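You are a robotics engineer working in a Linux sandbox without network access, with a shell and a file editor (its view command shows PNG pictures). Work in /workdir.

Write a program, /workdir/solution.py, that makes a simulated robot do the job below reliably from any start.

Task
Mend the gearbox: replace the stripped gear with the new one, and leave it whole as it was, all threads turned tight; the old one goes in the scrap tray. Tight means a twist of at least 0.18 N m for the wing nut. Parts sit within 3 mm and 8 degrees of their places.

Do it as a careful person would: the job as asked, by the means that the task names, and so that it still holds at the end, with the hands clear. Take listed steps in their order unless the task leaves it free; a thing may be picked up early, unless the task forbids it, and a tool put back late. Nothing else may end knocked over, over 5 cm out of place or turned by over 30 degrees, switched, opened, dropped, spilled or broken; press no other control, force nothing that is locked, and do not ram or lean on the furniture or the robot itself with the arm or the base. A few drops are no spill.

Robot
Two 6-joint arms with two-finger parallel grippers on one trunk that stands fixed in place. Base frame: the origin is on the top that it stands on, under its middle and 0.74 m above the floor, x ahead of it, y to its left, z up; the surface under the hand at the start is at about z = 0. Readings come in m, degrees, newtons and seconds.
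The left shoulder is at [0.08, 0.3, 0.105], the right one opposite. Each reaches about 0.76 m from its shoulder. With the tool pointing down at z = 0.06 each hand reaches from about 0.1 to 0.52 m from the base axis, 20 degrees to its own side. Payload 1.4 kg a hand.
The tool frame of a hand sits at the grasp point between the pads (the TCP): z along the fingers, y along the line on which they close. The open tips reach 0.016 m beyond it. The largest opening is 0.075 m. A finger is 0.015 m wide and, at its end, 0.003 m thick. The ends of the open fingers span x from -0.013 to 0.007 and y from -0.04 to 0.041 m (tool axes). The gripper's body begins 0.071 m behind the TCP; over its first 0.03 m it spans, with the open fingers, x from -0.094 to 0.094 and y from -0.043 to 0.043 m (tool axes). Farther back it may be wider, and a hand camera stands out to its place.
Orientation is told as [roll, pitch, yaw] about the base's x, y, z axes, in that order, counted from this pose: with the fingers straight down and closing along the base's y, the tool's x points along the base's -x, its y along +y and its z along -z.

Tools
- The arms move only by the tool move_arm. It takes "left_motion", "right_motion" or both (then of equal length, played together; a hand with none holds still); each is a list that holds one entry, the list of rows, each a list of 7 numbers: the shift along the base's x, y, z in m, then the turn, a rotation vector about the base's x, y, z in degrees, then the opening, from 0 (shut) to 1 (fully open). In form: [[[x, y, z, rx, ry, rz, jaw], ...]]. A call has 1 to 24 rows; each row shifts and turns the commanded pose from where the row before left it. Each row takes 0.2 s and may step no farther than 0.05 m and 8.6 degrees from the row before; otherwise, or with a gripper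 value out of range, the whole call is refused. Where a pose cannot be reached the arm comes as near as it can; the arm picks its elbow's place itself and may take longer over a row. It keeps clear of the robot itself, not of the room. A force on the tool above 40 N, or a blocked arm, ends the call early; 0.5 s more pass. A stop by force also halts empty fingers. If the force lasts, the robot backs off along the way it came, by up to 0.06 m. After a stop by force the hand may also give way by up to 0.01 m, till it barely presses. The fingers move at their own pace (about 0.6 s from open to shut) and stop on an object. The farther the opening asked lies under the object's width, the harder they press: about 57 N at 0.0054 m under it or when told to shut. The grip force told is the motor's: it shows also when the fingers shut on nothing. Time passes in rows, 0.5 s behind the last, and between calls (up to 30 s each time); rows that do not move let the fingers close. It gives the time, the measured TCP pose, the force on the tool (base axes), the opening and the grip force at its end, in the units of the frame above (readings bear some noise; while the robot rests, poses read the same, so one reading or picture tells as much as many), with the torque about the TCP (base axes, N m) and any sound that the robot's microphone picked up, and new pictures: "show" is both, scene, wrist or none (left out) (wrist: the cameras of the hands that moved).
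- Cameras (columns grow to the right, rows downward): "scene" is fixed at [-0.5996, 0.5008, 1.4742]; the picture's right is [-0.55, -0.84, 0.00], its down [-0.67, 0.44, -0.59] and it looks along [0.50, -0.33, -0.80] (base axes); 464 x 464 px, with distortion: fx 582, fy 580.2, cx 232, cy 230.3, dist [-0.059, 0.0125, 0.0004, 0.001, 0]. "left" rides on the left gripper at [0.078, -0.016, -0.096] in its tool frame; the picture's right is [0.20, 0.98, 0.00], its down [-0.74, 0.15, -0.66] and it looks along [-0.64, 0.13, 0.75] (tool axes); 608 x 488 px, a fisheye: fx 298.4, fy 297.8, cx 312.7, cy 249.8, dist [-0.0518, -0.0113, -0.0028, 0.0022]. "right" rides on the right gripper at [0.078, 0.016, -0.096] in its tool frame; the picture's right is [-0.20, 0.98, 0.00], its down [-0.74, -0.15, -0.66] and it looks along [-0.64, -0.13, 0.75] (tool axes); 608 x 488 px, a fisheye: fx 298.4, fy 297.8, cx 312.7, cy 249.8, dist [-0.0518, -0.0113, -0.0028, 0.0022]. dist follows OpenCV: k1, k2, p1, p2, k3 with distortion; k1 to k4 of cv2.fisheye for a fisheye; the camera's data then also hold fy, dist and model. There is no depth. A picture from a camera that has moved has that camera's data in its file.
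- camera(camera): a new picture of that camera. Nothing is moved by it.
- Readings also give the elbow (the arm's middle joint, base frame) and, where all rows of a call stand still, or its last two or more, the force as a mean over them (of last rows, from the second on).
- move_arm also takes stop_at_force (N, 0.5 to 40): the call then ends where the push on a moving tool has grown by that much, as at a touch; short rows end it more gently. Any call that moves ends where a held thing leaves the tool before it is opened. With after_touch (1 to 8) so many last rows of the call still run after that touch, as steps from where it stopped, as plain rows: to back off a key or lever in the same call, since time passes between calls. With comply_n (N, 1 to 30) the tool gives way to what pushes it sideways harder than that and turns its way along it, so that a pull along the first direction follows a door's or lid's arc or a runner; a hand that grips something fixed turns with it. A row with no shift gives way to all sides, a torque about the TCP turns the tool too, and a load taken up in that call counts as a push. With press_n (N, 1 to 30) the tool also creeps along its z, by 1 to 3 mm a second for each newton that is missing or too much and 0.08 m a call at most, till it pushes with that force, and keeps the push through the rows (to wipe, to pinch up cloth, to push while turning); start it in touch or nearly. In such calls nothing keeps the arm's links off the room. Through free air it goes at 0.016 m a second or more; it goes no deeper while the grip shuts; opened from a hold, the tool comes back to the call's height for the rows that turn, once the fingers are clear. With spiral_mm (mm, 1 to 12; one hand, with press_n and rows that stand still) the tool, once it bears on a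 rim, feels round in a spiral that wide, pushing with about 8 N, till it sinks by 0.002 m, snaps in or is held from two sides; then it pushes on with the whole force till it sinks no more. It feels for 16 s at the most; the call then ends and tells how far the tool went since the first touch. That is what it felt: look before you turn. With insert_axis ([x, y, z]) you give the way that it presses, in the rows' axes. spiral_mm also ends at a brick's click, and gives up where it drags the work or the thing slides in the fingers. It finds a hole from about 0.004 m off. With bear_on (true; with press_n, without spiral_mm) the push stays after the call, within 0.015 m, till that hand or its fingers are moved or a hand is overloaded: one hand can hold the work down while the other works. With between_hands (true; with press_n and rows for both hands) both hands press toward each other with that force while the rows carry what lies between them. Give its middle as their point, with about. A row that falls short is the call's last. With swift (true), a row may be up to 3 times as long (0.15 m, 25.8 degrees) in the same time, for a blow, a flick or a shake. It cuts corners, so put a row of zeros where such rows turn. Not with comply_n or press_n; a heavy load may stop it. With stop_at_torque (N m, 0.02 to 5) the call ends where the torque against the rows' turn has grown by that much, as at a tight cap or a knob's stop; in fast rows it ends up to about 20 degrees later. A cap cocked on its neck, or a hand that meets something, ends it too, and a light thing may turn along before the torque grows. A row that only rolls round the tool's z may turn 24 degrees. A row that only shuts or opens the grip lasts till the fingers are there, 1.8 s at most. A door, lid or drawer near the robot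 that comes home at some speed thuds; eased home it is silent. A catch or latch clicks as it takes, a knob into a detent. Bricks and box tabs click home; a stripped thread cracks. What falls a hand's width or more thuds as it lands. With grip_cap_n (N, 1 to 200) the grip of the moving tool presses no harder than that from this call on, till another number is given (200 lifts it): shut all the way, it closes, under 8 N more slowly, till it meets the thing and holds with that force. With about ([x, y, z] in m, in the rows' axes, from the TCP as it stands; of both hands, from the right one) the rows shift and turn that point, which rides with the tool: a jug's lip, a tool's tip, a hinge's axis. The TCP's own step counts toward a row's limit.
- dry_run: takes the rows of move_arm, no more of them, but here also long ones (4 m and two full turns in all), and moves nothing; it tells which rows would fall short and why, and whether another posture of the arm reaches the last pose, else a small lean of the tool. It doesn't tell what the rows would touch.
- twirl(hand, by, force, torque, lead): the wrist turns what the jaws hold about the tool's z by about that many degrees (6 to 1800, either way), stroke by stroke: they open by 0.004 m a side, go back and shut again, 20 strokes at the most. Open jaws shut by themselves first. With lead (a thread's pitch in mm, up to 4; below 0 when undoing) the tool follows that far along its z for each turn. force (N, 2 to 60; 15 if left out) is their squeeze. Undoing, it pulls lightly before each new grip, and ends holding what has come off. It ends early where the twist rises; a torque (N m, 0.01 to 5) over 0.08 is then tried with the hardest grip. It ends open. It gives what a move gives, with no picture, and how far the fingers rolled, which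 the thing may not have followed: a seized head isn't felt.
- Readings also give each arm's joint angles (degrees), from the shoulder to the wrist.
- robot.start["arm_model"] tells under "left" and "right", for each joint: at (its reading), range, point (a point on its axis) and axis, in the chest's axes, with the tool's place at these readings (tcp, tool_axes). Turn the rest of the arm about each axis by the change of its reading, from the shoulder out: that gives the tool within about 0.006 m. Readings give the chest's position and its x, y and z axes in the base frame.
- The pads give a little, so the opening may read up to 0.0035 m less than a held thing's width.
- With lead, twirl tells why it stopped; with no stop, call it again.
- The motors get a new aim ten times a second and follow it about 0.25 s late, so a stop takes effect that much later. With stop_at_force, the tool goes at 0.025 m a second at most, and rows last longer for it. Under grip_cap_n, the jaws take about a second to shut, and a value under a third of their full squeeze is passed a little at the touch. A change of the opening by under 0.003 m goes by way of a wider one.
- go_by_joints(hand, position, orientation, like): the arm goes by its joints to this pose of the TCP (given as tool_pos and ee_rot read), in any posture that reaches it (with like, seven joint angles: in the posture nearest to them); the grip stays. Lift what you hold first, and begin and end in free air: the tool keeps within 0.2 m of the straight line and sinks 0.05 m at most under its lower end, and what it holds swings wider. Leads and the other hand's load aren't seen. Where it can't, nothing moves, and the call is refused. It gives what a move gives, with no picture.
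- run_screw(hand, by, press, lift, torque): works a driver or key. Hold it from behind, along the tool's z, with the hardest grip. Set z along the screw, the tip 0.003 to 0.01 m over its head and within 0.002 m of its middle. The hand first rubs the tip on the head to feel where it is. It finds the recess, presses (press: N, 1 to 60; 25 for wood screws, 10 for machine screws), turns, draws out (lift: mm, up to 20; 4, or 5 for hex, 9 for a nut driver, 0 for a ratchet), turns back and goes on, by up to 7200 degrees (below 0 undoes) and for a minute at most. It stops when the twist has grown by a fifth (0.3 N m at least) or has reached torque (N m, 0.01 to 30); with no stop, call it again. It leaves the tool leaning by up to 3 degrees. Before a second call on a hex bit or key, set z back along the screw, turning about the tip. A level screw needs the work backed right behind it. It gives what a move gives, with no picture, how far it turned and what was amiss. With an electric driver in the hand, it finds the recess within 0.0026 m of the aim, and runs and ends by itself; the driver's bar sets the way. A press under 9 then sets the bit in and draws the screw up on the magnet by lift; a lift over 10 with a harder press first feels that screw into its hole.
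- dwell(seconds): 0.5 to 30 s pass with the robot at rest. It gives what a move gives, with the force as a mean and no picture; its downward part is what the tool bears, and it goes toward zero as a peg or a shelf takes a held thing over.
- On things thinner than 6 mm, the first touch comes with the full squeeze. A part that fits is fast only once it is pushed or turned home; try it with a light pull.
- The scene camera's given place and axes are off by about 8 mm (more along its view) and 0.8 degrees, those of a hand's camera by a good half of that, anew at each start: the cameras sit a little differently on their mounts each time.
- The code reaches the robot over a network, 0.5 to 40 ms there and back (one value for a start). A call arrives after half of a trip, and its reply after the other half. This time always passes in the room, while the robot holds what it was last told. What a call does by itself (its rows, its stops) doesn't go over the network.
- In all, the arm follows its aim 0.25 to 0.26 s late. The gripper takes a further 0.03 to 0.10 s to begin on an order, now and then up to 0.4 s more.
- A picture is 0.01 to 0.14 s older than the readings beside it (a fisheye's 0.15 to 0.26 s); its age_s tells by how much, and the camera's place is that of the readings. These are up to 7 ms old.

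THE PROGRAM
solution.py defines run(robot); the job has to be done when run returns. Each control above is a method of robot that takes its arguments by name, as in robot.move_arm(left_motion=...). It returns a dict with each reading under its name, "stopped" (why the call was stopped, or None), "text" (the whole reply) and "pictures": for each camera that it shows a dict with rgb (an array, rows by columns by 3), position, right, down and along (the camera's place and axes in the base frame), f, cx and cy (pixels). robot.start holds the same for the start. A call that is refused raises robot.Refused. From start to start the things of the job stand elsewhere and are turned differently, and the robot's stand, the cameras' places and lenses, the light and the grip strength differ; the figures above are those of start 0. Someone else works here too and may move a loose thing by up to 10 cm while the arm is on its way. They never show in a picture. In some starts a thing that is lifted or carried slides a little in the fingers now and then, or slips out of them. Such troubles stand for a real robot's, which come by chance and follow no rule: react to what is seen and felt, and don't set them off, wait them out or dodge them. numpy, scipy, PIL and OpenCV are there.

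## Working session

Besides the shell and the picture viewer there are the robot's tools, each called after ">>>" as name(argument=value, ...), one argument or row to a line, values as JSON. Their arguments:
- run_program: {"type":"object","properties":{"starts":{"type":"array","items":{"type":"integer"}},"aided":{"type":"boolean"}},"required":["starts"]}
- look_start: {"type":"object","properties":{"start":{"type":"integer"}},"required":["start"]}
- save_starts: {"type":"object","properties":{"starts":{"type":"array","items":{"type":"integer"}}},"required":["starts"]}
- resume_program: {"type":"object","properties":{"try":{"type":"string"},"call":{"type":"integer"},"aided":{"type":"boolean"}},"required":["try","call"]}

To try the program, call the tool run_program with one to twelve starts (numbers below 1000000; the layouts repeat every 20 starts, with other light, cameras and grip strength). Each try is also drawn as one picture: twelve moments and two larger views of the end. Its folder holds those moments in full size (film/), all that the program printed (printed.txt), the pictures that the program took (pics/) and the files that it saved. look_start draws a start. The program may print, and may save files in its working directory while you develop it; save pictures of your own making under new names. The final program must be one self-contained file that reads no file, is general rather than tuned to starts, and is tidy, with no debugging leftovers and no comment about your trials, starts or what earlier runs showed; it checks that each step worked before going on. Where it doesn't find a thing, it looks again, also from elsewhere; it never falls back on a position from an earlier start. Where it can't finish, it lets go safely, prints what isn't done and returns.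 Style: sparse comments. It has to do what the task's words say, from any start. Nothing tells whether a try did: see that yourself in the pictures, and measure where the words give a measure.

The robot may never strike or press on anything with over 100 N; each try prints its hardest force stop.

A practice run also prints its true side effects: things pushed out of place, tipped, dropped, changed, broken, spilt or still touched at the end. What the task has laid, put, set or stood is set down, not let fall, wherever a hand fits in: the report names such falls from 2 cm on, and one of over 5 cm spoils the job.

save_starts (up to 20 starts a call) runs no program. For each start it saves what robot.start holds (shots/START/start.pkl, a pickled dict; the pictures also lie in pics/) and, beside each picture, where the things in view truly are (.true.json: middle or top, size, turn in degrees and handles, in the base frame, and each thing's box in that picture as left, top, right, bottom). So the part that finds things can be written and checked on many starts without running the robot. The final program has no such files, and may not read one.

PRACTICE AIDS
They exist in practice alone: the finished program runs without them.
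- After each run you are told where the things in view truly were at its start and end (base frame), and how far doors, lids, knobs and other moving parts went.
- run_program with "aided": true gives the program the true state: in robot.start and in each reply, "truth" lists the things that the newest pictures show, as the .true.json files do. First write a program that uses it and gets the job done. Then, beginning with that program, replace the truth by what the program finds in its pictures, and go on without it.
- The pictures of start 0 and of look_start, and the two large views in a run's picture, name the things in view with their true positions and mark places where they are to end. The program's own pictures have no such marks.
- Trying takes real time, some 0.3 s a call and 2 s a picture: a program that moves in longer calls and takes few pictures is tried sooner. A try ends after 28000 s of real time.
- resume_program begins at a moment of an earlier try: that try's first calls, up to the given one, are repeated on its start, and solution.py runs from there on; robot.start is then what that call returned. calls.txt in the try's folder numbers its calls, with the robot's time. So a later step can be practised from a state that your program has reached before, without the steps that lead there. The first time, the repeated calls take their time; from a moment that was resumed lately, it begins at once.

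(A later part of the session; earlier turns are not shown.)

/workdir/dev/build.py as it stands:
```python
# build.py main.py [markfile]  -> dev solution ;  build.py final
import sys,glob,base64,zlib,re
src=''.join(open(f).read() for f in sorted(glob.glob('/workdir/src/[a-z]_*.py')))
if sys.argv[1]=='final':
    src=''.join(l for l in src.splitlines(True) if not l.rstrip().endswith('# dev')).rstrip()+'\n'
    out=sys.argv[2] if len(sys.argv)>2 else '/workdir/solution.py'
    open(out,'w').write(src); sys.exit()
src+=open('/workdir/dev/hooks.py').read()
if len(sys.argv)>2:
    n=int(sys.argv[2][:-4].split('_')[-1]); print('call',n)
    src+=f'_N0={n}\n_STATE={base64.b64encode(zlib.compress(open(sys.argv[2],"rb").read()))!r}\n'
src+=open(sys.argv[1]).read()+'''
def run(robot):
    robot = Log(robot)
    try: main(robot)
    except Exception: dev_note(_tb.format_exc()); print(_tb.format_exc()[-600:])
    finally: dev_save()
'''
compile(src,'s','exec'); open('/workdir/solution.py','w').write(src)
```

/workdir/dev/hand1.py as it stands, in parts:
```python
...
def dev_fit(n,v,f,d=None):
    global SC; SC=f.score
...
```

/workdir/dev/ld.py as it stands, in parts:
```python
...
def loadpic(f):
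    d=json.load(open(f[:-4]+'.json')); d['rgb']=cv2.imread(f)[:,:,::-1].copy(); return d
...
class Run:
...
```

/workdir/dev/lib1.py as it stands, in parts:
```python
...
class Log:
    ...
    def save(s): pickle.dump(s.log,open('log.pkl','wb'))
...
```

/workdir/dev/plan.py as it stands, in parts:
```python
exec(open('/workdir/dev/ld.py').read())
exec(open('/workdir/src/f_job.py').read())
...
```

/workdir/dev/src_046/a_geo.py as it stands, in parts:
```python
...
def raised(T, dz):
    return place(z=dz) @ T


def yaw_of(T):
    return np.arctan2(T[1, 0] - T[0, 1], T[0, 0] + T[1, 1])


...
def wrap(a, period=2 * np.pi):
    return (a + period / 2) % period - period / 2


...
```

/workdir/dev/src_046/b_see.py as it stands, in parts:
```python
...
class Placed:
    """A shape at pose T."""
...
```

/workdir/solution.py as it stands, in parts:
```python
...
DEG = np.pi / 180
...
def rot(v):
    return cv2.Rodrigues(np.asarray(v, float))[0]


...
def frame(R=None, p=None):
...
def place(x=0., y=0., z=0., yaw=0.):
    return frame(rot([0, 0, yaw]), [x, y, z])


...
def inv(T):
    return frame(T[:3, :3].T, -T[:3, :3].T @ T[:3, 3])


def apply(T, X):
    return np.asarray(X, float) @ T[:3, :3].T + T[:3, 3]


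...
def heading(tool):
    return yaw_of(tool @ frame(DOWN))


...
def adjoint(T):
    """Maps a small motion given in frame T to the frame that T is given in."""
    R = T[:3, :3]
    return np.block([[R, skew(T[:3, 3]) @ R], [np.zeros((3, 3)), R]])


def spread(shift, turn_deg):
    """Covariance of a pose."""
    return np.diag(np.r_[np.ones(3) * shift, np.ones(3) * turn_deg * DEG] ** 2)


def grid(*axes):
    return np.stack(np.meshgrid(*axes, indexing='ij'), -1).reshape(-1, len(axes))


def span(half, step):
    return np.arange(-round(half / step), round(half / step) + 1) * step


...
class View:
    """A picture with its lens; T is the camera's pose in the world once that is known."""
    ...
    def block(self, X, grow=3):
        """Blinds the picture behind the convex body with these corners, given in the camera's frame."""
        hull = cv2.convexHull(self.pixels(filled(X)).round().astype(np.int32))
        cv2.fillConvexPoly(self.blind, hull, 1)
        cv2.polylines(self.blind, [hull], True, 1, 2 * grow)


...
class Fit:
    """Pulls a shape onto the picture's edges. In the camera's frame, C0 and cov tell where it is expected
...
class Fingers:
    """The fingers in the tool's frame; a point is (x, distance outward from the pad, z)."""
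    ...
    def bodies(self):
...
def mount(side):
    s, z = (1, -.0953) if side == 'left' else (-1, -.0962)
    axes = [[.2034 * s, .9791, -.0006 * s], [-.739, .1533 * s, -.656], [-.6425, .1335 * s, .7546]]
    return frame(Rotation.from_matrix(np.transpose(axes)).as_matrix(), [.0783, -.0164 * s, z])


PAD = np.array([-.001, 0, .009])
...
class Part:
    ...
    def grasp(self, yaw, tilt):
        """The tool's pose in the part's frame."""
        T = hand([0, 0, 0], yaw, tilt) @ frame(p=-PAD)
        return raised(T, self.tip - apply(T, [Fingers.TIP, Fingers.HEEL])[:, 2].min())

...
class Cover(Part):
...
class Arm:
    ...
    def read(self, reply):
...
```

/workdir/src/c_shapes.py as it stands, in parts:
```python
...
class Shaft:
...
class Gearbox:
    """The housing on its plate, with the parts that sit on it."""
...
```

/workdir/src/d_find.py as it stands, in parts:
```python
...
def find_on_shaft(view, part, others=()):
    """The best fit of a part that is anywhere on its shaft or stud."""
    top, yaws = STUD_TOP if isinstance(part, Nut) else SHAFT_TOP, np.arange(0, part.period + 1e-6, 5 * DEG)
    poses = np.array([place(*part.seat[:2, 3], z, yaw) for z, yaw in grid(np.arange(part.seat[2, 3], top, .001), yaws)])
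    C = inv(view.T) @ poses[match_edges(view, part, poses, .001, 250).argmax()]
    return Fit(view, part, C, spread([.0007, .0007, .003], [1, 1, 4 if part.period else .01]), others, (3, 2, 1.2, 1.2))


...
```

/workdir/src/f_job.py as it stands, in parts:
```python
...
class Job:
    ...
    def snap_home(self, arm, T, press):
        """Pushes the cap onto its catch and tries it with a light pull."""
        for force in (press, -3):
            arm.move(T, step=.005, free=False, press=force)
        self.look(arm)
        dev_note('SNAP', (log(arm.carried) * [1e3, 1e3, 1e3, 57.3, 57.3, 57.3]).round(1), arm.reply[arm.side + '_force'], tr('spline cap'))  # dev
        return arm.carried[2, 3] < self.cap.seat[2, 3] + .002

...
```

View /tmp/m220b.png

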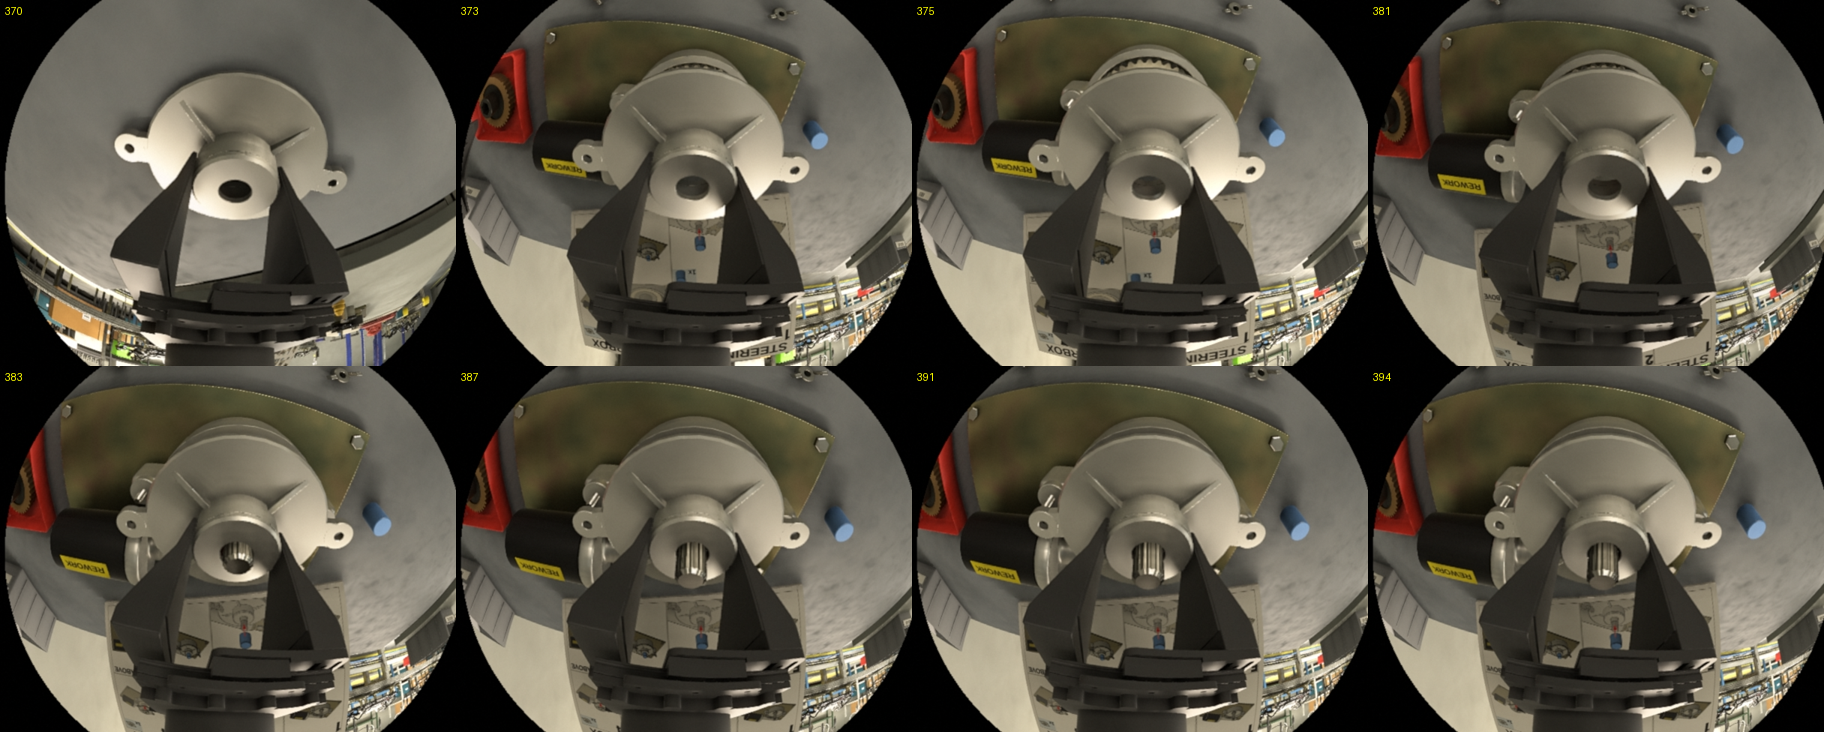

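```bash
cd /workdir && cat > /tmp/t1.py <<'E'
exec(open('/workdir/dev/ld.py').read())
D='/workdir/runs/052_start220/pics/'
view,nominal=View(loadpic(D+'000_left.png')),mount('left')
cov = adjoint(nominal) @ spread([.004, .004, .007], .5) @ adjoint(nominal).T
fits=[Fit(view,Fingers(.075),inv(nominal),cov,start=frame(p=s)@inv(nominal)) for s in grid(span(.01,.005),span(.01,.005),span(.012,.006))]
M=inv(max(fits,key=lambda f:f.score).C)
part=Cover('cover',place(z=.056))
def V(n):
    v=View(loadpic(D+f'{n}_left.png'))
    for b in Fingers(.0505).bodies(): v.block(apply(inv(M),b))
    return v
def centred(hold): return frame(rot(np.cross(hold[:3, 2], hold[:3, 2] * [1, 0, 1])) @ hold[:3, :3], hold[:3, 3] * [1, 0, 1])
def meas(v,hold,turns):
    to_part=adjoint(inv(hold)@frame(p=PAD)); cov=to_part@spread([.002,.0004,.002],[1,4,3])@to_part.T
    C0=inv(M)@centred(hold)
    fs=[Fit(v,part,C0,cov,(),s) for s in ((2,1.2,1.2),(8,5,3,2,1.2))]+[Fit(v,part,C0@place(yaw=t*DEG),cov,(),(4,2,1.2,1.2)) for t in turns]
    return fs
v=V(370)
best=max((f for y in range(-30,31,6) for t in (0,10,20,30) for f in meas(v,inv(part.grasp(y*DEG,t*DEG)),[])),key=lambda f:f.score)
h0=M@best.C; print('370',best.score,np.degrees(heading(inv(h0))))
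for turns in ([],[-16,-8,8,16]):
    h=h0
    for n in (373,375,381,383,387,391,394,398):
        t=time.time(); fs=meas(V(n),h,turns); print(n,[(round(f.score,2),round(np.degrees(heading(inv(M@f.C))),1)) for f in fs],round(time.time()-t,2)); h=M@max(fs,key=lambda f:f.score).C
    print()
E
python /tmp/t1.py | sed 's/np.float64//g'; sed -n '/def stance/,/def close_on/p;/def close_on/,/def take(/p' solution.py; grep -n "def measure_hold" -A16 src/f_job.py; grep -n "def push_home" -A45 src/f_job.py
```

```text
370 0.5648280295578245 -0.2829870257089357
373 [((0.35), (-0.5)), ((0.42), (-0.8))] 0.06
375 [((0.43), (-0.9)), ((0.42), (-0.8))] 0.06
381 [((0.46), (-1.3)), ((0.46), (-1.3))] 0.06
383 [((0.47), (-1.1)), ((0.47), (-1.1))] 0.06
387 [((0.44), (-1.2)), ((0.44), (-1.2))] 0.06
391 [((0.42), (-1.5)), ((0.42), (-1.5))] 0.08
394 [((0.41), (-1.7)), ((0.41), (-2.0))] 0.06
398 [((0.41), (-2.9)), ((0.42), (-3.0))] 0.06

373 [((0.35), (-0.5)), ((0.42), (-0.8)), ((0.36), (13.9)), ((0.37), (6.8)), ((0.57), (-8.2)), ((0.35), (-15.8))] 0.12
375 [((0.58), (-8.2)), ((0.58), (-8.2)), ((0.4), (6.8)), ((0.43), (-0.9)), ((0.46), (-14.8)), ((0.42), (-22.9))] 0.12
381 [((0.62), (-8.2)), ((0.62), (-8.2)), ((0.44), (10.3)), ((0.46), (-1.2)), ((0.47), (-15.0)), ((0.46), (-26.9))] 0.12
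383 [((0.63), (-8.2)), ((0.63), (-8.2)), ((0.46), (9.0)), ((0.47), (-1.0)), ((0.48), (-14.9)), ((0.46), (-24.7))] 0.12
387 [((0.6), (-8.3)), ((0.59), (-8.3)), ((0.41), (7.3)), ((0.44), (-1.1)), ((0.45), (-15.2)), ((0.42), (-26.7))] 0.11
391 [((0.58), (-8.5)), ((0.58), (-8.5)), ((0.4), (10.0)), ((0.42), (-1.5)), ((0.44), (-15.3)), ((0.41), (-26.7))] 0.12
394 [((0.58), (-8.6)), ((0.58), (-8.6)), ((0.39), (9.5)), ((0.41), (-1.6)), ((0.43), (-15.3)), ((0.41), (-23.8))] 0.11
398 [((0.33), (-8.1)), ((0.42), (-8.4)), ((0.37), (6.4)), ((0.42), (-3.0)), ((0.54), (-14.7)), ((0.35), (-22.2))] 0.12

    def stance(self, arm, part):
        """The heading and the least tilt with which the arm can carry a part up and down the shaft."""
        if isinstance(part, Nut):
            return 90 * DEG, NUT_TILT
        yaw = 0. if part is self.cover else arm.bearing([0, 0])
        for tilt in np.arange(0, 36) * DEG:
            if arm.room(place(z=SHAFT_TOP + .014) @ part.grasp(yaw, tilt)) > (.5 + .4 * part.weight) * DEG:
                return yaw, tilt
        raise Trouble(f'the {arm.side} hand cannot reach the shaft')

    # taking and leaving

    def close_on(self, arm, part, T):
    def close_on(self, arm, part, T):
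        arm.settle(T, .001, 3)
        arm.rest(opening=0)
        if abs(arm.width - part.width) > part.leeway:
            arm.grip(part.opening)
            return False
        self.take(arm, part)
        return True

    def take(self, arm, part):
46:    def measure_hold(self, arm, view):
47-        part, to_part = arm.held, adjoint(inv(arm.hold) @ frame(p=PAD))
48-        cov = to_part @ spread([.002, .0004, .002], [1, 4, 3]) @ to_part.T
49-        if not part.period:
50-            cov[5], cov[:, 5], cov[5, 5] = 0, 0, 1e-8
51-        C0 = inv(arm.mount) @ centred(arm.hold)
52-        others = [Placed(Shaft(), inv(view.T))]
53-        fit = max((Fit(view, part, C0, cov, others, s) for s in ((2, 1.2, 1.2), (8, 5, 3, 2, 1.2))), key=lambda f: f.score)
54-        dev_fit('held', view, fit, inv(C0) @ fit.C)  # dev
55-        if fit.score > .35:
56-            arm.hold = arm.mount @ fit.C
57-
58-    def check_guess(self, arm):
59-        """Overrules the guess of where the gearbox stands if the hand's camera shows it elsewhere."""
60-        view = arm.snap()
61-        view.T = inv(arm.world) @ view.T
62-        seen = find_gearbox(view, self.gearbox())
500:    def push_home(self, arm, facing):
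501-        """Slides the held part down the shaft, rocking it where teeth or studs are in the way."""
502-        part, z = arm.held, arm.held.seat[2, 3]
503-        if part.period:
504-            arm.move(self.over_seat(arm, facing, z + .028), step=.006, free=False)
505-            self.look(arm)
506-            arm.settle(self.over_seat(arm, facing, z + .028), .001, 2)
507-        for wiggle in (0, 2, 4, 8, 16, 32):
508-            T = self.over_seat(arm, facing, z)
509-            if wiggle:
510-                turns = [place(yaw=s * wiggle * DEG) @ raised(T, max(0, -arm.error(T)[2] - .004)) for s in (1, -1, 0)]
511-                arm.move(*turns, step=.006, free=False, press=3)
512-            arm.move(T, step=.005, free=False, press=6 + wiggle / 2)
513-            self.look(arm)
514-            dev_note('SEAT', part.name, (log(arm.carried) * [1e3, 1e3, 1e3, 57.3, 57.3, 57.3]).round(1), arm.reply[arm.side + '_force'], tr(part.name))  # dev
515-            if arm.carried[2, 3] < z + .0022 if part is not self.cap else self.snap_home(arm, T, 14 + wiggle / 2):
516-                return True
517-        return False
518-
519-    def put_on(self, arm):
520-        part = arm.held
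521-        facing, z = self.stance(arm, part)[0], part.seat[2, 3]
522-        try:
523-            home = self.enter(arm, facing) and self.push_home(arm, facing)
524-        except OutOfReach:
525-            home = False
526-        if not home:
527-            self.draw_up(arm, raised(arm.tool, SHAFT_TOP - arm.carried[2, 3]))
528-            raise Misfit(f'the {part.name} does not go home')
529-        self.let_go(arm, .14 - z - part.tip)
530-        part.pose = part.seat
531-        self.mounted.append(part)
532-        seen = self.on_shaft(self.look(arm), part)
533-        if seen is None:
534-            raise Lost(f'the {part.name} is not to be seen on the shaft')
535-        if seen[2, 3] > z + .005:
536-            part.pose = seen
537-            raise Misfit(f'the {part.name} does not stay home')
538-
539-    # wing nuts
540-
541-    def spin(self, arm, nut):
542-        """The hand's heading, counted from the line from the arm's base to the nut's stud."""
543-        return wrap(heading(arm.tool) - arm.bearing(nut.seat[:3, 3]))
544-
545-    def at_nut(self, arm, nut, spin, z):
```

```bash
cd /workdir && cat > /tmp/t2.py <<'E'
exec(open('/workdir/dev/ld.py').read())
r=Run('047_start209')
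print(r.views[40].keys())
for i,v in enumerate(r.views): print(i,v['n'],v['side'],[(f['name'],round(f['score'],2)) for f in v['fits']], end=' | ')
print(r.views[40]['fits'][0].keys())
E
python /tmp/t2.py | sed 's/np.float64//g' | tail -c 3500; grep -n "cover" runs/047_start209/dev.txt | cut -c1-200 | tail -20
```

```text
 (0.61))] | 41 217 left [('box', (0.75))] | 42 219 left [('box', (0.67))] | 43 224 left [('held', (0.9)), ('box', (0.7))] | 44 226 left [('held', (0.89)), ('box', (0.78))] | 45 229 left [('held', (0.87)), ('box', (0.58))] | 46 234 left [('box', (0.56)), ('bearing', (0.88))] | 47 238 right [('box', (0.77))] | 48 240 right [('box', (0.63))] | 49 245 right [('held', (0.6)), ('box', (0.66))] | 50 247 right [('held', (0.64)), ('box', (0.72))] | 51 249 right [('held', (0.65)), ('box', (0.68)), ('tray', (0.74))] | 52 252 right [('held', (0.67)), ('box', (0.55))] | 53 257 right [('box', (0.64)), ('stripped gear', (0.64))] | 54 259 left [('box', (0.87)), ('new gear', (0.74))] | 55 262 left [('box', (0.49)), ('new gear', (0.67))] | 56 264 left [('box', (0.55)), ('new gear', (0.64))] | 57 269 left [('held', (0.65)), ('box', (0.59))] | 58 272 left [('held', (0.61)), ('box', (0.81))] | 59 274 left [('held', (0.63)), ('box', (0.77))] | 60 282 left [('held', (0.62)), ('box', (0.77))] | 61 284 left [('held', (0.59)), ('box', (0.68))] | 62 288 left [('held', (0.59)), ('box', (0.64))] | 63 292 left [('box', (0.75)), ('shaft new gear', (0.74))] | 64 294 left [('box', (0.61)), ('bearing', (0.85))] | 65 297 left [('box', (0.56)), ('bearing', (0.87))] | 66 301 left [('box', (0.55)), ('bearing', (0.86))] | 67 306 left [('held', (0.85)), ('box', (0.53))] | 68 309 left [('held', (0.89)), ('box', (0.78))] | 69 311 left [('held', (0.89)), ('box', (0.75))] | 70 319 left [('held',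 (0.88)), ('box', (0.76))] | 71 321 left [('held', (0.82)), ('box', (0.7))] | 72 325 left [('box', (0.78)), ('shaft bearing', (0.79))] | 73 328 left [('cover', (0.72))] | 74 331 left [('cover', (0.61))] | 75 333 left [('cover', (0.61))] | 76 336 left [('held', (0.56))] | 77 339 left [('held', (0.56)), ('box', (0.8))] | 78 341 left [('held', (0.56)), ('box', (0.79))] | 79 349 left [('held', (0.56)), ('box', (0.79))] | 80 351 left [('held', (0.6)), ('box', (0.76))] | 81 355 left [('held', (0.58)), ('box', (0.68))] | 82 359 left [('box', (0.65)), ('shaft cover', (0.61))] | 83 362 left [('box', (0.57)), ('second wing nut', (0.6))] | 84 365 left [('box', (0.48)), ('second wing nut', (0.6))] | 85 369 left [('box', (0.34)), ('second wing nut', (0.54))] | 86 373 left [('box', (0.35))] | 87 377 left [('box', (0.62)), ('held', (0.58))] | 88 379 left [('box', (0.64))] | 89 439 left [('box', (0.61)), ('shaft second wing nut', (0.73))] | 90 442 left [('box', (0.64)), ('first wing nut', (0.54))] | 91 445 left [('box', (0.49)), ('first wing nut', (0.63))] | 92 449 left [('box', (0.43)), ('first wing nut', (0.54))] | 93 454 left [('box', (0.44))] | 94 457 left [('box', (0.59)), ('held', (0.38))] | 95 459 left [('box', (0.61))] | 96 471 left [('box', (0.56)), ('held', (0.34))] | 97 473 left [('box', (0.61))] | 98 485 left [('box', (0.6)), ('held', (0.37))] | 99 487 left [('box', (0.55))] | 100 553 left [('box', (0.59)), ('shaft first wing nut', (0.63))] | 101 556 left [('box', (0.49)), ('cap', (0.77))] | 102 559 left [('box', (0.56)), ('cap', (0.73))] | 103 561 left [('box', (0.66)), ('cap', (0.81))] | 104 565 left [('held', (0.91)), ('box', (0.68))] | 105 568 left [('held', (0.77)), ('box', (0.64))] | 106 570 left [('held', (0.83)), ('box', (0.64))] | 107 578 left [('held', (0.81)), ('box',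 (0.68))] | 108 580 left [('held', (0.85)), ('box', (0.67))] | 109 583 left [('held', (0.85)), ('box', (0.68))] | 110 587 left [('box', (0.62)), ('shaft cap', (0.78))] | dict_keys(['name', 'C', 'score', 'uv', 'merit'])
205:182 STEP 3 take off the cover 311.1
219:192 LOST cover [-0.0046  0.0007  0.17  ] lbow: [0.0841, -0.3158, 0.3689]
229:196 fit shaft cover 0.7 363 [   0.39    0.63    0.63   -0.59   -0.11 -179.74]
253:214 fit cover 0.61 428 [-207.16  474.06    2.     -0.16    0.33   71.02]
426:325 STEP 8 fit the cover 501.9
430:328 fit cover 0.72 434 [-206.31  475.56    0.56   -0.33    0.42   71.  ]
435:331 fit cover 0.61 427 [-207.23  475.37    0.52   -0.49    0.31   70.82]
439:333 fit cover 0.61 410 [-207.74  475.83    0.14   -0.23    0.23   70.94]
465:349 ENTER cover [ -0.2  -0.1 110.1   4.1  -2.1 179.4]
476:355 SEAT cover [  0.2   0.2  56.3   0.3   0.1 179.8] [3.1, -4.1, 7.3] []
480:359 fit shaft cover 0.61 352 [   0.81    0.06    0.03   -0.7     0.08 -179.8 ]
```

```bash
cd /workdir && cp -r src dev/src_052 && python - <<'E'
import re,glob
def sub(f,a,b):
    s=open(f).read(); assert s.count(a)==1,(f,a,s.count(a)); open(f,'w').write(s.replace(a,b))
J='src/f_job.py'
sub(J,"""        fit = max((Fit(view, part, C0, cov, others, s) for s in ((2, 1.2, 1.2), (8, 5, 3, 2, 1.2))), key=lambda f: f.score)
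        dev_fit('held'""","""        fits = [Fit(view, part, C0, cov, others, s) for s in ((2, 1.2, 1.2), (8, 5, 3, 2, 1.2))]
        if part is self.cover:  # it may have turned in the fingers, which only its ears show
            fits += [Fit(view, part, C0 @ place(yaw=turn), cov, others) for turn in span(30, 5) * DEG]
        fit = max(fits, key=lambda f: f.score)
        dev_fit('held'""")
sub(J,"""self.snap_home(arm, T, 14 + wiggle / 2):
                return True
""","""self.snap_home(arm, T, 14 + wiggle / 2):
                return not self.askew(part, arm.carried)
""")
sub(J,"""    def push_home(self""","""    def askew(self, part, T):
        \"\"\"Whether this is the cover with its ears beside the studs.\"\"\"
        return part is self.cover and abs(wrap(yaw_of(T), part.period)) > 6 * DEG

    def push_home(self""")
sub(J,"""        if seen[2, 3] > z + .005:
            part.pose = seen""","""        if seen[2, 3] > z + .005 or self.askew(part, seen):
            part.pose = seen""")
E
grep -n "def span" -A3 src/a_geo.py; grep -n "def wrap" -A3 src/a_geo.py; grep -n "def recover" -A32 src/f_job.py
echo shaft-cover yaw; cat runs/04[157]_*/dev.txt | grep "fit shaft cover" | tr -d '[]' | awk '{y=$NF; if(y>90)y-=180; if(y<-90)y+=180; printf "%.1f ", y}'; echo; echo seat yaw;  cat runs/04[157]_*/dev.txt | grep "SEAT cover" | sed 's/\].*//' | awk '{y=$NF; if(y>90)y-=180; if(y<-90)y+=180; printf "%.1f ", y}'; echo
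cat > /tmp/t3.py <<'E'
exec(open('/tmp/t1.py').read().split("v=V(370)")[0])
import glob
# start 220, after letting go
v=View(loadpic(D+'402_left.png'))
for b in Fingers(.072).bodies(): v.block(apply(inv(M),b))
box=Gearbox([]); box.covered=True
best=None
for t in (10,20,30):
  for y in (-6,0,6):
    for z in (.06,.075):
        T=raised(place(z=.056)@part.grasp(y*DEG,t*DEG),z)
        f=Fit(v,box,inv(T@M),spread(.02,8),[Placed(part,inv(T@M)@part.seat)],(10,7,4,2,1.5,1.2))
        if best is None or f.score>best.score: best=f
v.T=inv(best.C); f=find_on_shaft(v,part,[Placed(box,inv(v.T))]); print('402',best.score,f.score,np.degrees(yaw_of(v.T@f.C)),(v.T@f.C)[:3,3])
# logged good runs: does the wider search change the held cover's turn?
out=[]
for d in sorted(glob.glob('/workdir/runs/047_*'))+sorted(glob.glob('/workdir/runs/045_*'))[:4]:
    r=Run(d); L=open(d+'/dev.txt').read().split('\n')
    a=[int(l.split()[0]) for l in L if 'STEP 8' in l]; b=[int(l.split()[0]) for l in L if 'STEP 9' in l]
    if not a or not b: continue
    row=[]
    for i,w in enumerate(r.views):
        hs=[f for f in w['fits'] if f['name']=='held']
        if a[0]<w['n']<=b[0] and hs:
            vw=r.view(i); C0=hs[0]['C']; h=w['mount']@C0
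            tp=adjoint(inv(h)@frame(p=PAD)); cov=tp@spread([.002,.0004,.002],[1,4,3])@tp.T
            g=max([Fit(vw,part,C0@place(yaw=t),cov,[Placed(Shaft(),inv(vw.T))]) for t in span(30,5)*DEG],key=lambda f:f.score)
            row.append(f"{np.degrees(yaw_of(inv(C0)@g.C)):.1f}/{g.score-hs[0]['score']:+.2f}")
    print(d[-8:],*row,flush=True)
E
timeout 100 python /tmp/t3.py
```

```text
115:def span(half, step):
116-    return np.arange(-round(half / step), round(half / step) + 1) * step
117-
118-
88:def wrap(a, period=2 * np.pi):
89-    return (a + period / 2) % period - period / 2
90-
91-
455:    def recover(self, arm, part):
456-        """Finds out whether a part that has got away is on its shaft or stud; if not, it counts as fallen."""
457-        at, arm.held, arm.load = arm.carried if arm.held else part.seat, None, 0.
458-        arm.grip(part.opening)
459-        part.pose, part.fallen = place(*at[:2, 3], 0, yaw_of(at)), bool(part.slants)
460-        self.move_to(self.loose, part)
461-        if norm(at[:2, 3] - part.seat[:2, 3]) < .18:
462-            view = self.look_from(arm, part.seat[:3, 3])
463-            pose = self.on_shaft(view, part)
464-            if pose is None:
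465-                self.seek(view, part, part.seat[:2, 3], .14)
466-            else:
467-                part.pose, part.fallen = pose, False
468-                self.move_to(self.mounted, part)
469-
470-    # putting together
471-
472-    def over_seat(self, arm, facing, z):
473-        """The tool's pose that has the held part in line with its seat, its underside at height z."""
474-        part = arm.held
475-        turn = wrap(facing - heading(part.seat @ inv(arm.hold)))
476-        if part.period and not isinstance(part, Nut):
477-            turn -= wrap(turn, part.period)
478-        return place(*part.seat[:2, 3], z, turn) @ inv(arm.hold)
479-
480-    def enter(self, arm, facing):
481-        """Threads the held part's bore over the end of the shaft."""
482-        self.go(arm, arm.leaning(self.over_seat(arm, facing, SHAFT_TOP + .013)))
483-        self.look(arm)
484-        for tries, (dx, dy) in enumerate([(0, 0), (0, 0), (1, 0), (-1, 0), (0, 1), (0, -1), (2, 0), (-2, 0)]):
485-            arm.move(arm.leaning(self.over_seat(arm, facing, SHAFT_TOP + .006)), step=.006)
486-            self.look(arm)
487-            shift = frame(p=rot([0, 0, facing]) @ [.0012 * dx, .0012 * dy, 0])
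shaft-cover yaw
-0.2 -0.2 -0.3 0.2 0.0 -0.2 0.1 -0.0 -0.1 -0.6 -0.3 0.1 0.2 -0.5 -0.2 0.7 -0.2 0.0 -0.0 -0.4 0.2 -0.2 -0.3 -0.1 0.1 -0.2 0.1 0.0 0.3 0.2 -0.1 -0.2 -0.3 0.2 -0.2 -0.1 
seat yaw
-0.0 -0.1 -0.1 0.2 -0.1 -0.2 -0.0 -0.1 0.1 -0.1 -0.2 0.3 0.2 -0.4 -0.2 0.2 0.3 0.1 0.3 -0.2 0.2 0.0 -0.1 -0.2 -0.2 -0.2 0.2 0.2 -0.2 -0.2 -0.0 -0.2 0.3 -0.3 0.1 
402 0.7563343573896255 0.7103056338850235 13.291151248764773 [-0.0002  0.0009  0.0562]
start170 -0.0/+0.00 -0.0/-0.00 -0.0/-0.00 -0.0/-0.00 -0.1/+0.01 -0.0/-0.00
start198 -0.0/+0.00 0.0/+0.00 0.0/+0.00 0.0/+0.01 0.0/-0.00 0.2/-0.01
start204 -0.0/-0.00 -0.0/-0.00 -0.0/-0.00 0.0/-0.00 0.0/-0.01 -0.0/-0.00
start207 0.0/-0.00 0.0/+0.00 0.0/-0.00 0.0/+0.00 0.0/-0.01 0.1/-0.01
start208 0.1/+0.01 0.0/-0.00 0.0/+0.00 0.0/-0.00 0.1/+0.00 0.0/+0.01
start209 0.0/-0.00 0.0/-0.00 0.0/+0.00 0.0/-0.00 -0.0/-0.01 -0.1/+0.01
start210 -0.0/-0.00 -0.0/-0.00 -0.0/-0.00 -0.0/-0.00 -0.0/-0.00 -0.0/-0.01
start211 -0.0/+0.00 -0.0/+0.00 -0.0/-0.00 -0.0/+0.00 -0.0/-0.01 -0.0/+0.01
start212 0.1/+0.00 0.0/+0.00 0.0/-0.00 0.0/+0.00 0.0/-0.00 0.1/+0.02
start213 0.0/+0.00 0.0/-0.00 0.0/-0.00 0.0/+0.00 0.0/-0.00 0.0/-0.00
start214 0.0/+0.00 0.0/+0.01 0.0/+0.00 -0.0/-0.00 -0.0/+0.00 0.0/+0.01
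start217 -0.0/+0.00 -0.0/-0.00 -0.0/-0.00 -0.0/-0.00 -0.0/+0.00 -0.0/+0.01
start192 0.1/+0.01 0.0/+0.00 0.0/+0.00 0.0/-0.00 0.0/-0.01 0.0/-0.00
start193 0.1/-0.00 0.0/-0.00 0.0/+0.00 0.0/+0.00 0.0/-0.00 0.1/-0.00
start195 -0.0/-0.00 0.0/+0.00 0.0/-0.00 -0.0/-0.00 -0.0/-0.00 -0.0/-0.00
start196 0.1/+0.00 0.0/-0.00 0.0/+0.00 0.0/-0.00 0.0/-0.00 -0.0/-0.00
```

```bash
cd /workdir && python dev/build.py final && python -m py_compile solution.py && cp solution.py dev/final_053.py && diff dev/final_052.py solution.py
```

```text
1193c1193,1196
<         fit = max((Fit(view, part, C0, cov, others, s) for s in ((2, 1.2, 1.2), (8, 5, 3, 2, 1.2))), key=lambda f: f.score)
---
>         fits = [Fit(view, part, C0, cov, others, s) for s in ((2, 1.2, 1.2), (8, 5, 3, 2, 1.2))]
>         if part is self.cover:  # it may have turned in the fingers, which only its ears show
>             fits += [Fit(view, part, C0 @ place(yaw=turn), cov, others) for turn in span(30, 5) * DEG]
>         fit = max(fits, key=lambda f: f.score)
1626a1630,1633
>     def askew(self, part, T):
>         """Whether this is the cover with its ears beside the studs."""
>         return part is self.cover and abs(wrap(yaw_of(T), part.period)) > 6 * DEG
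> 
1642c1649
<                 return True
---
>                 return not self.askew(part, arm.carried)
1661c1668
<         if seen[2, 3] > z + .005:
---
>         if seen[2, 3] > z + .005 or self.askew(part, seen):
```

>>> run_program(
  starts=[220,228],
  aided=false,
)

```text
start 220: the program ran to its end; ended at 1017 s after 556 calls; force stops 0; side effects: none; picture: runs/053_start220/film.png
truly, at the start (base frame, m): new gear middle [0.27, 0.321, 0.018], turned 151.0 degrees; gearbox cover middle [0.31, 0.05, 0.072], turned -90.0 degrees; wing nut middle [0.31, 0.123, 0.073], turned -90.0 degrees; wing nut middle [0.31, -0.023, 0.073], turned -90.0 degrees; spline cap middle [0.31, 0.05, 0.108], turned -90.0 degrees; scrap tray top [0.32, -0.27, 0.004], turned -90.0 degrees; scrap tray middle [0.32, -0.27, 0.015], turned -90.0 degrees; leaflet middle [0.599, 0.079, 0.133], turned -70.0 degrees; parts bin middle [0.665, -0.48, 0.063], turned -88.0 degrees
truly, at the end (base frame, m): gearbox cover middle [0.311, 0.051, 0.072], turned -90.0 degrees; wing nut middle [0.31, 0.123, 0.073], turned -85.0 degrees; wing nut middle [0.31, -0.023, 0.073], turned -90.0 degrees; spline cap middle [0.31, 0.05, 0.108], turned -91.0 degrees; stripped gear middle [0.322, -0.268, 0.022], turned -140.0 degrees; scrap tray top [0.32, -0.27, 0.004], turned -90.0 degrees; scrap tray middle [0.32, -0.27, 0.015], turned -90.0 degrees; parts bin middle [0.665, -0.48, 0.063], turned -88.0 degrees
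The gearbox is mended.

start 228: the program ran to its end; ended at 1025 s after 566 calls; force stops 0; side effects: none; picture: runs/053_start228/film.png
truly, at the start (base frame, m): new gear middle [0.437, 0.369, 0.018], turned 110.0 degrees; gearbox cover middle [0.36, 0.1, 0.072], turned -90.0 degrees; wing nut middle [0.36, 0.173, 0.073], turned -90.0 degrees; wing nut middle [0.36, 0.027, 0.073], turned -90.0 degrees; spline cap middle [0.36, 0.1, 0.108], turned -90.0 degrees; scrap tray top [0.37, -0.22, 0.004], turned -90.0 degrees; scrap tray middle [0.37, -0.22, 0.015], turned -90.0 degrees; leaflet middle [0.685, 0.073, 0.133], turned -84.0 degrees; parts bin middle [0.715, -0.43, 0.063], turned -88.0 degrees
truly, at the end (base frame, m): gearbox cover middle [0.361, 0.1, 0.072], turned -90.0 degrees; wing nut middle [0.36, 0.173, 0.073], turned -87.0 degrees; wing nut middle [0.36, 0.027, 0.073], turned -90.0 degrees; spline cap middle [0.36, 0.1, 0.108], turned -91.0 degrees; stripped gear middle [0.377, -0.219, 0.022], turned -129.0 degrees; scrap tray top [0.37, -0.22, 0.004], turned -90.0 degrees; scrap tray middle [0.37, -0.22, 0.015], turned -90.0 degrees
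The gearbox is mended.
```

```bash
cd /workdir && cmp solution.py dev/final_053.py && cmp solution.py runs/053_start228/solution.py && echo same; ls -ld --time-style=full-iso runs/052_start215 runs/052_start216 runs/052_start218 runs/052_start227 runs/053_* runs/054_* 2>&1; ls -l --time-style=full-iso runs/053_start220/pics | sed -n '2p;$p'; uptime
```

```text
same
ls: cannot access 'runs/054_*': No such file or directory
drwxr-xr-x 4 agent agent 4096 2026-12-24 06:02:20.647199597 +0000 runs/052_start215
drwxr-xr-x 4 agent agent 4096 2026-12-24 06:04:17.287194614 +0000 runs/052_start216
drwxr-xr-x 4 agent agent 4096 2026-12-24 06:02:47.835198435 +0000 runs/052_start218
drwxr-xr-x 4 agent agent 4096 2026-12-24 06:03:48.963195824 +0000 runs/052_start227
drwxr-xr-x 4 agent agent 4096 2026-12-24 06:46:47.467085667 +0000 runs/053_start220
drwxr-xr-x 4 agent agent 4096 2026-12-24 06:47:22.763084159 +0000 runs/053_start228
-rw-r--r-- 1 agent agent    276 1970-01-01 00:00:00.000000000 +0000 000_left.json
-rw-r--r-- 1 agent agent 349482 1970-01-01 00:00:00.000000000 +0000 609_left.png
 06:54:39 up  9:54,  0 users,  load average: 0.01, 0.04, 0.08
```

```bash
cd /workdir && python - <<'E'
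from PIL import Image, ImageDraw
import glob,os
ds=sorted(glob.glob('runs/052_*'))+sorted(glob.glob('runs/053_*'))
W=Image.new('RGB',(380*5,305*3))
for i,d in enumerate(ds):
    f=sorted(glob.glob(d+'/pics/*.png'))[-1]
    im=Image.open(f).convert('RGB').resize((380,305)); ImageDraw.Draw(im).text((5,5),d[5:],fill='yellow'); W.paste(im,(380*(i%5),305*(i//5)))
    print(d[5:],len(glob.glob(d+'/pics/*.png')),open(d+'/printed.txt').read().strip(), 'go_by_joints:',[l.split()[0] for l in open(d+'/calls.txt') if 'go_by' in l][:12])
W.save('/tmp/ends.png')
fs=sorted(glob.glob('runs/052_start224/pics/*.png'))[18:]
W=Image.new('RGB',(170*12,136*((len(fs)+11)//12)))
for i,f in enumerate(fs):
    im=Image.open(f).convert('RGB').resize((170,136)); ImageDraw.Draw(im).text((2,2),os.path.basename(f)[:5],fill='yellow'); W.paste(im,(170*(i%12),136*(i//12)))
W.save('/tmp/s224.png')
E
```

```text
052_start215 104 The gearbox is mended. go_by_joints: ['427', '508']
052_start216 111 The gearbox is mended. go_by_joints: ['266', '465', '547']
052_start218 110 The gearbox is mended. go_by_joints: ['445', '525']
052_start219 104 The gearbox is mended. go_by_joints: ['440', '507']
052_start220 107 The gearbox is mended. go_by_joints: ['437', '523']
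052_start221 106 The gearbox is mended. go_by_joints: ['434', '523']
052_start222 104 The gearbox is mended. go_by_joints: ['436', '519']
052_start223 104 The gearbox is mended. go_by_joints: ['429', '505']
052_start224 116 The gearbox is mended. go_by_joints: ['594']
052_start225 104 The gearbox is mended. go_by_joints: ['433', '517']
052_start226 105 The gearbox is mended. go_by_joints: ['460', '529']
052_start227 107 The gearbox is mended. go_by_joints: ['450', '545']
053_start220 104 The gearbox is mended. go_by_joints: ['440', '521']
053_start228 104 The gearbox is mended. go_by_joints: ['419', '530']
```

View /tmp/ends.png

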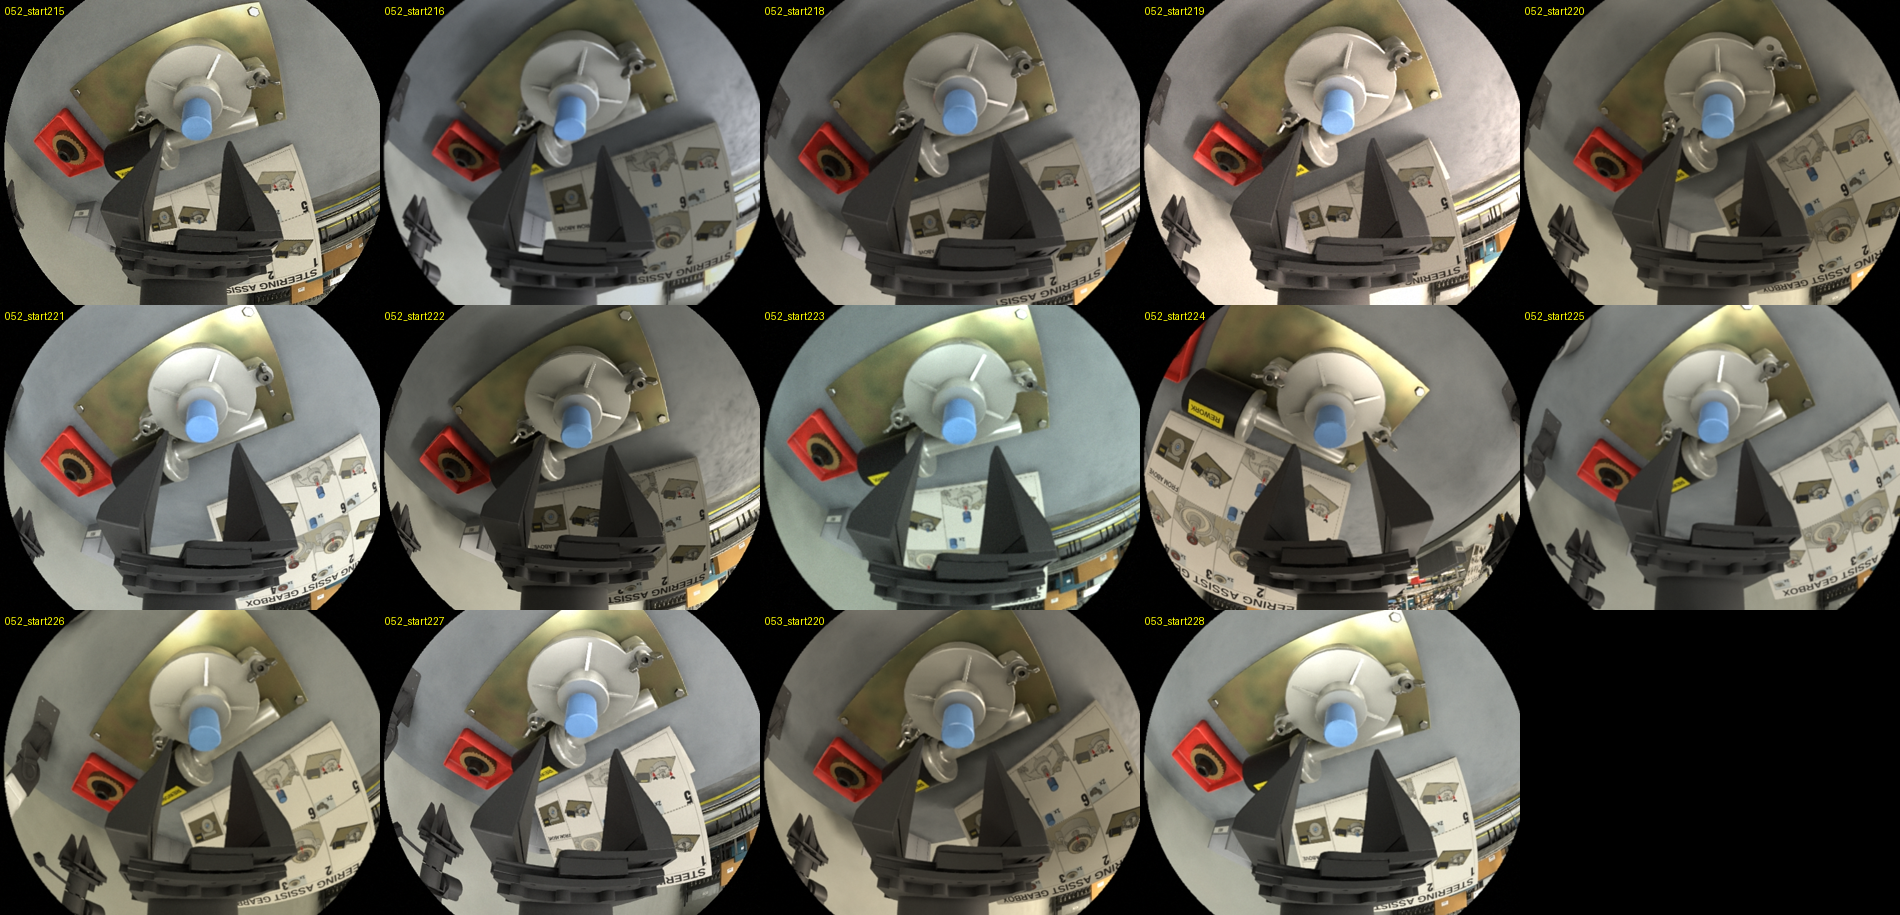

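View /tmp/s224.png

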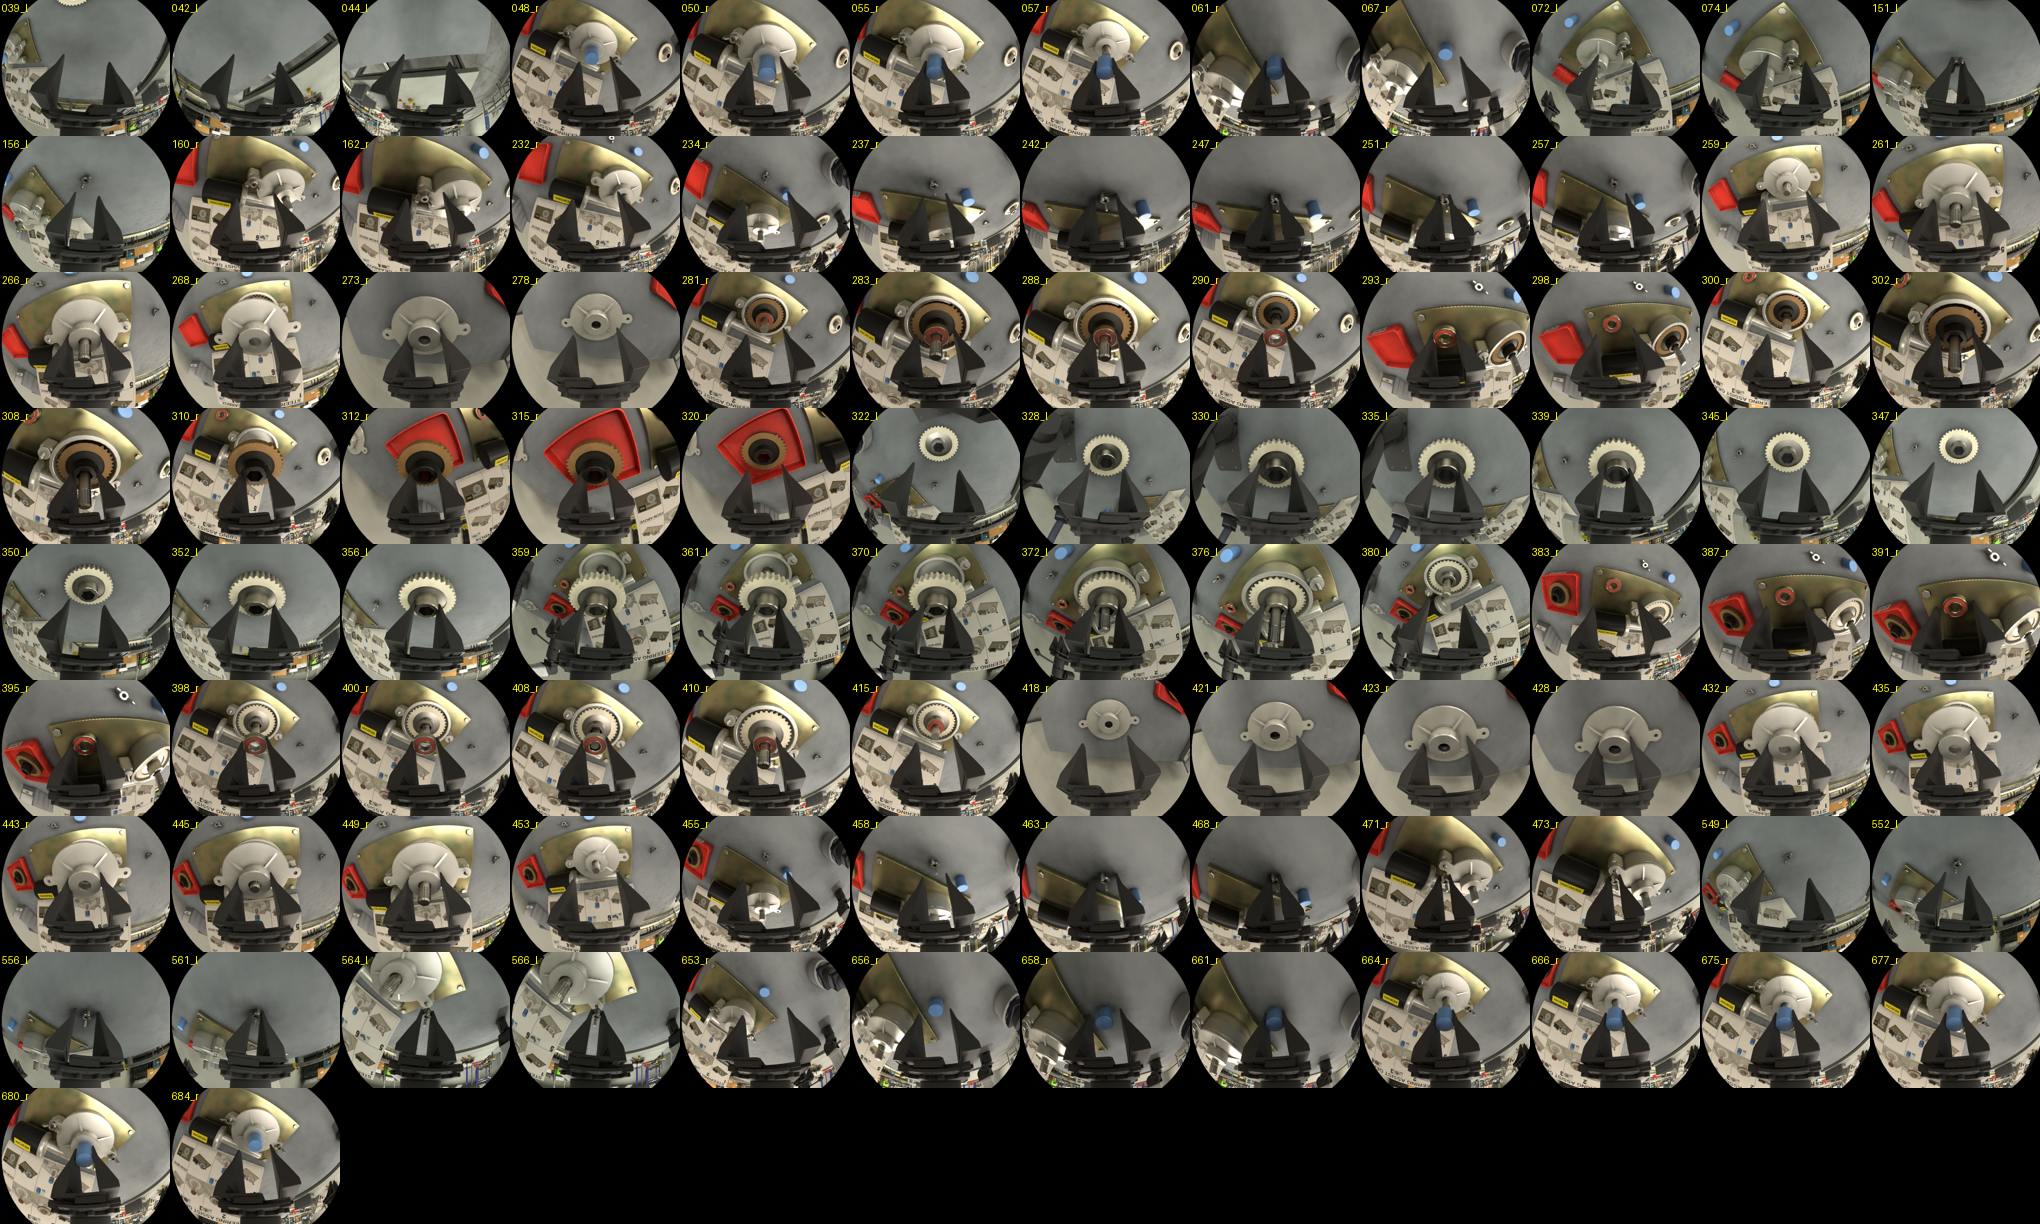

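```bash
cd /workdir && python - <<'E'
from PIL import Image, ImageDraw
import glob,os
for s in (216,218):
    fs=sorted(glob.glob(f'runs/052_start{s}/pics/*.png'))[21:]
    W=Image.new('RGB',(160*12,128*((len(fs)+11)//12)))
    for i,f in enumerate(fs):
        im=Image.open(f).convert('RGB').resize((160,128)); ImageDraw.Draw(im).text((2,2),os.path.basename(f)[:5],fill='yellow'); W.paste(im,(160*(i%12),128*(i//12)))
    W.save(f'/tmp/s{s}.png')
E
```

```text
(no output)
```

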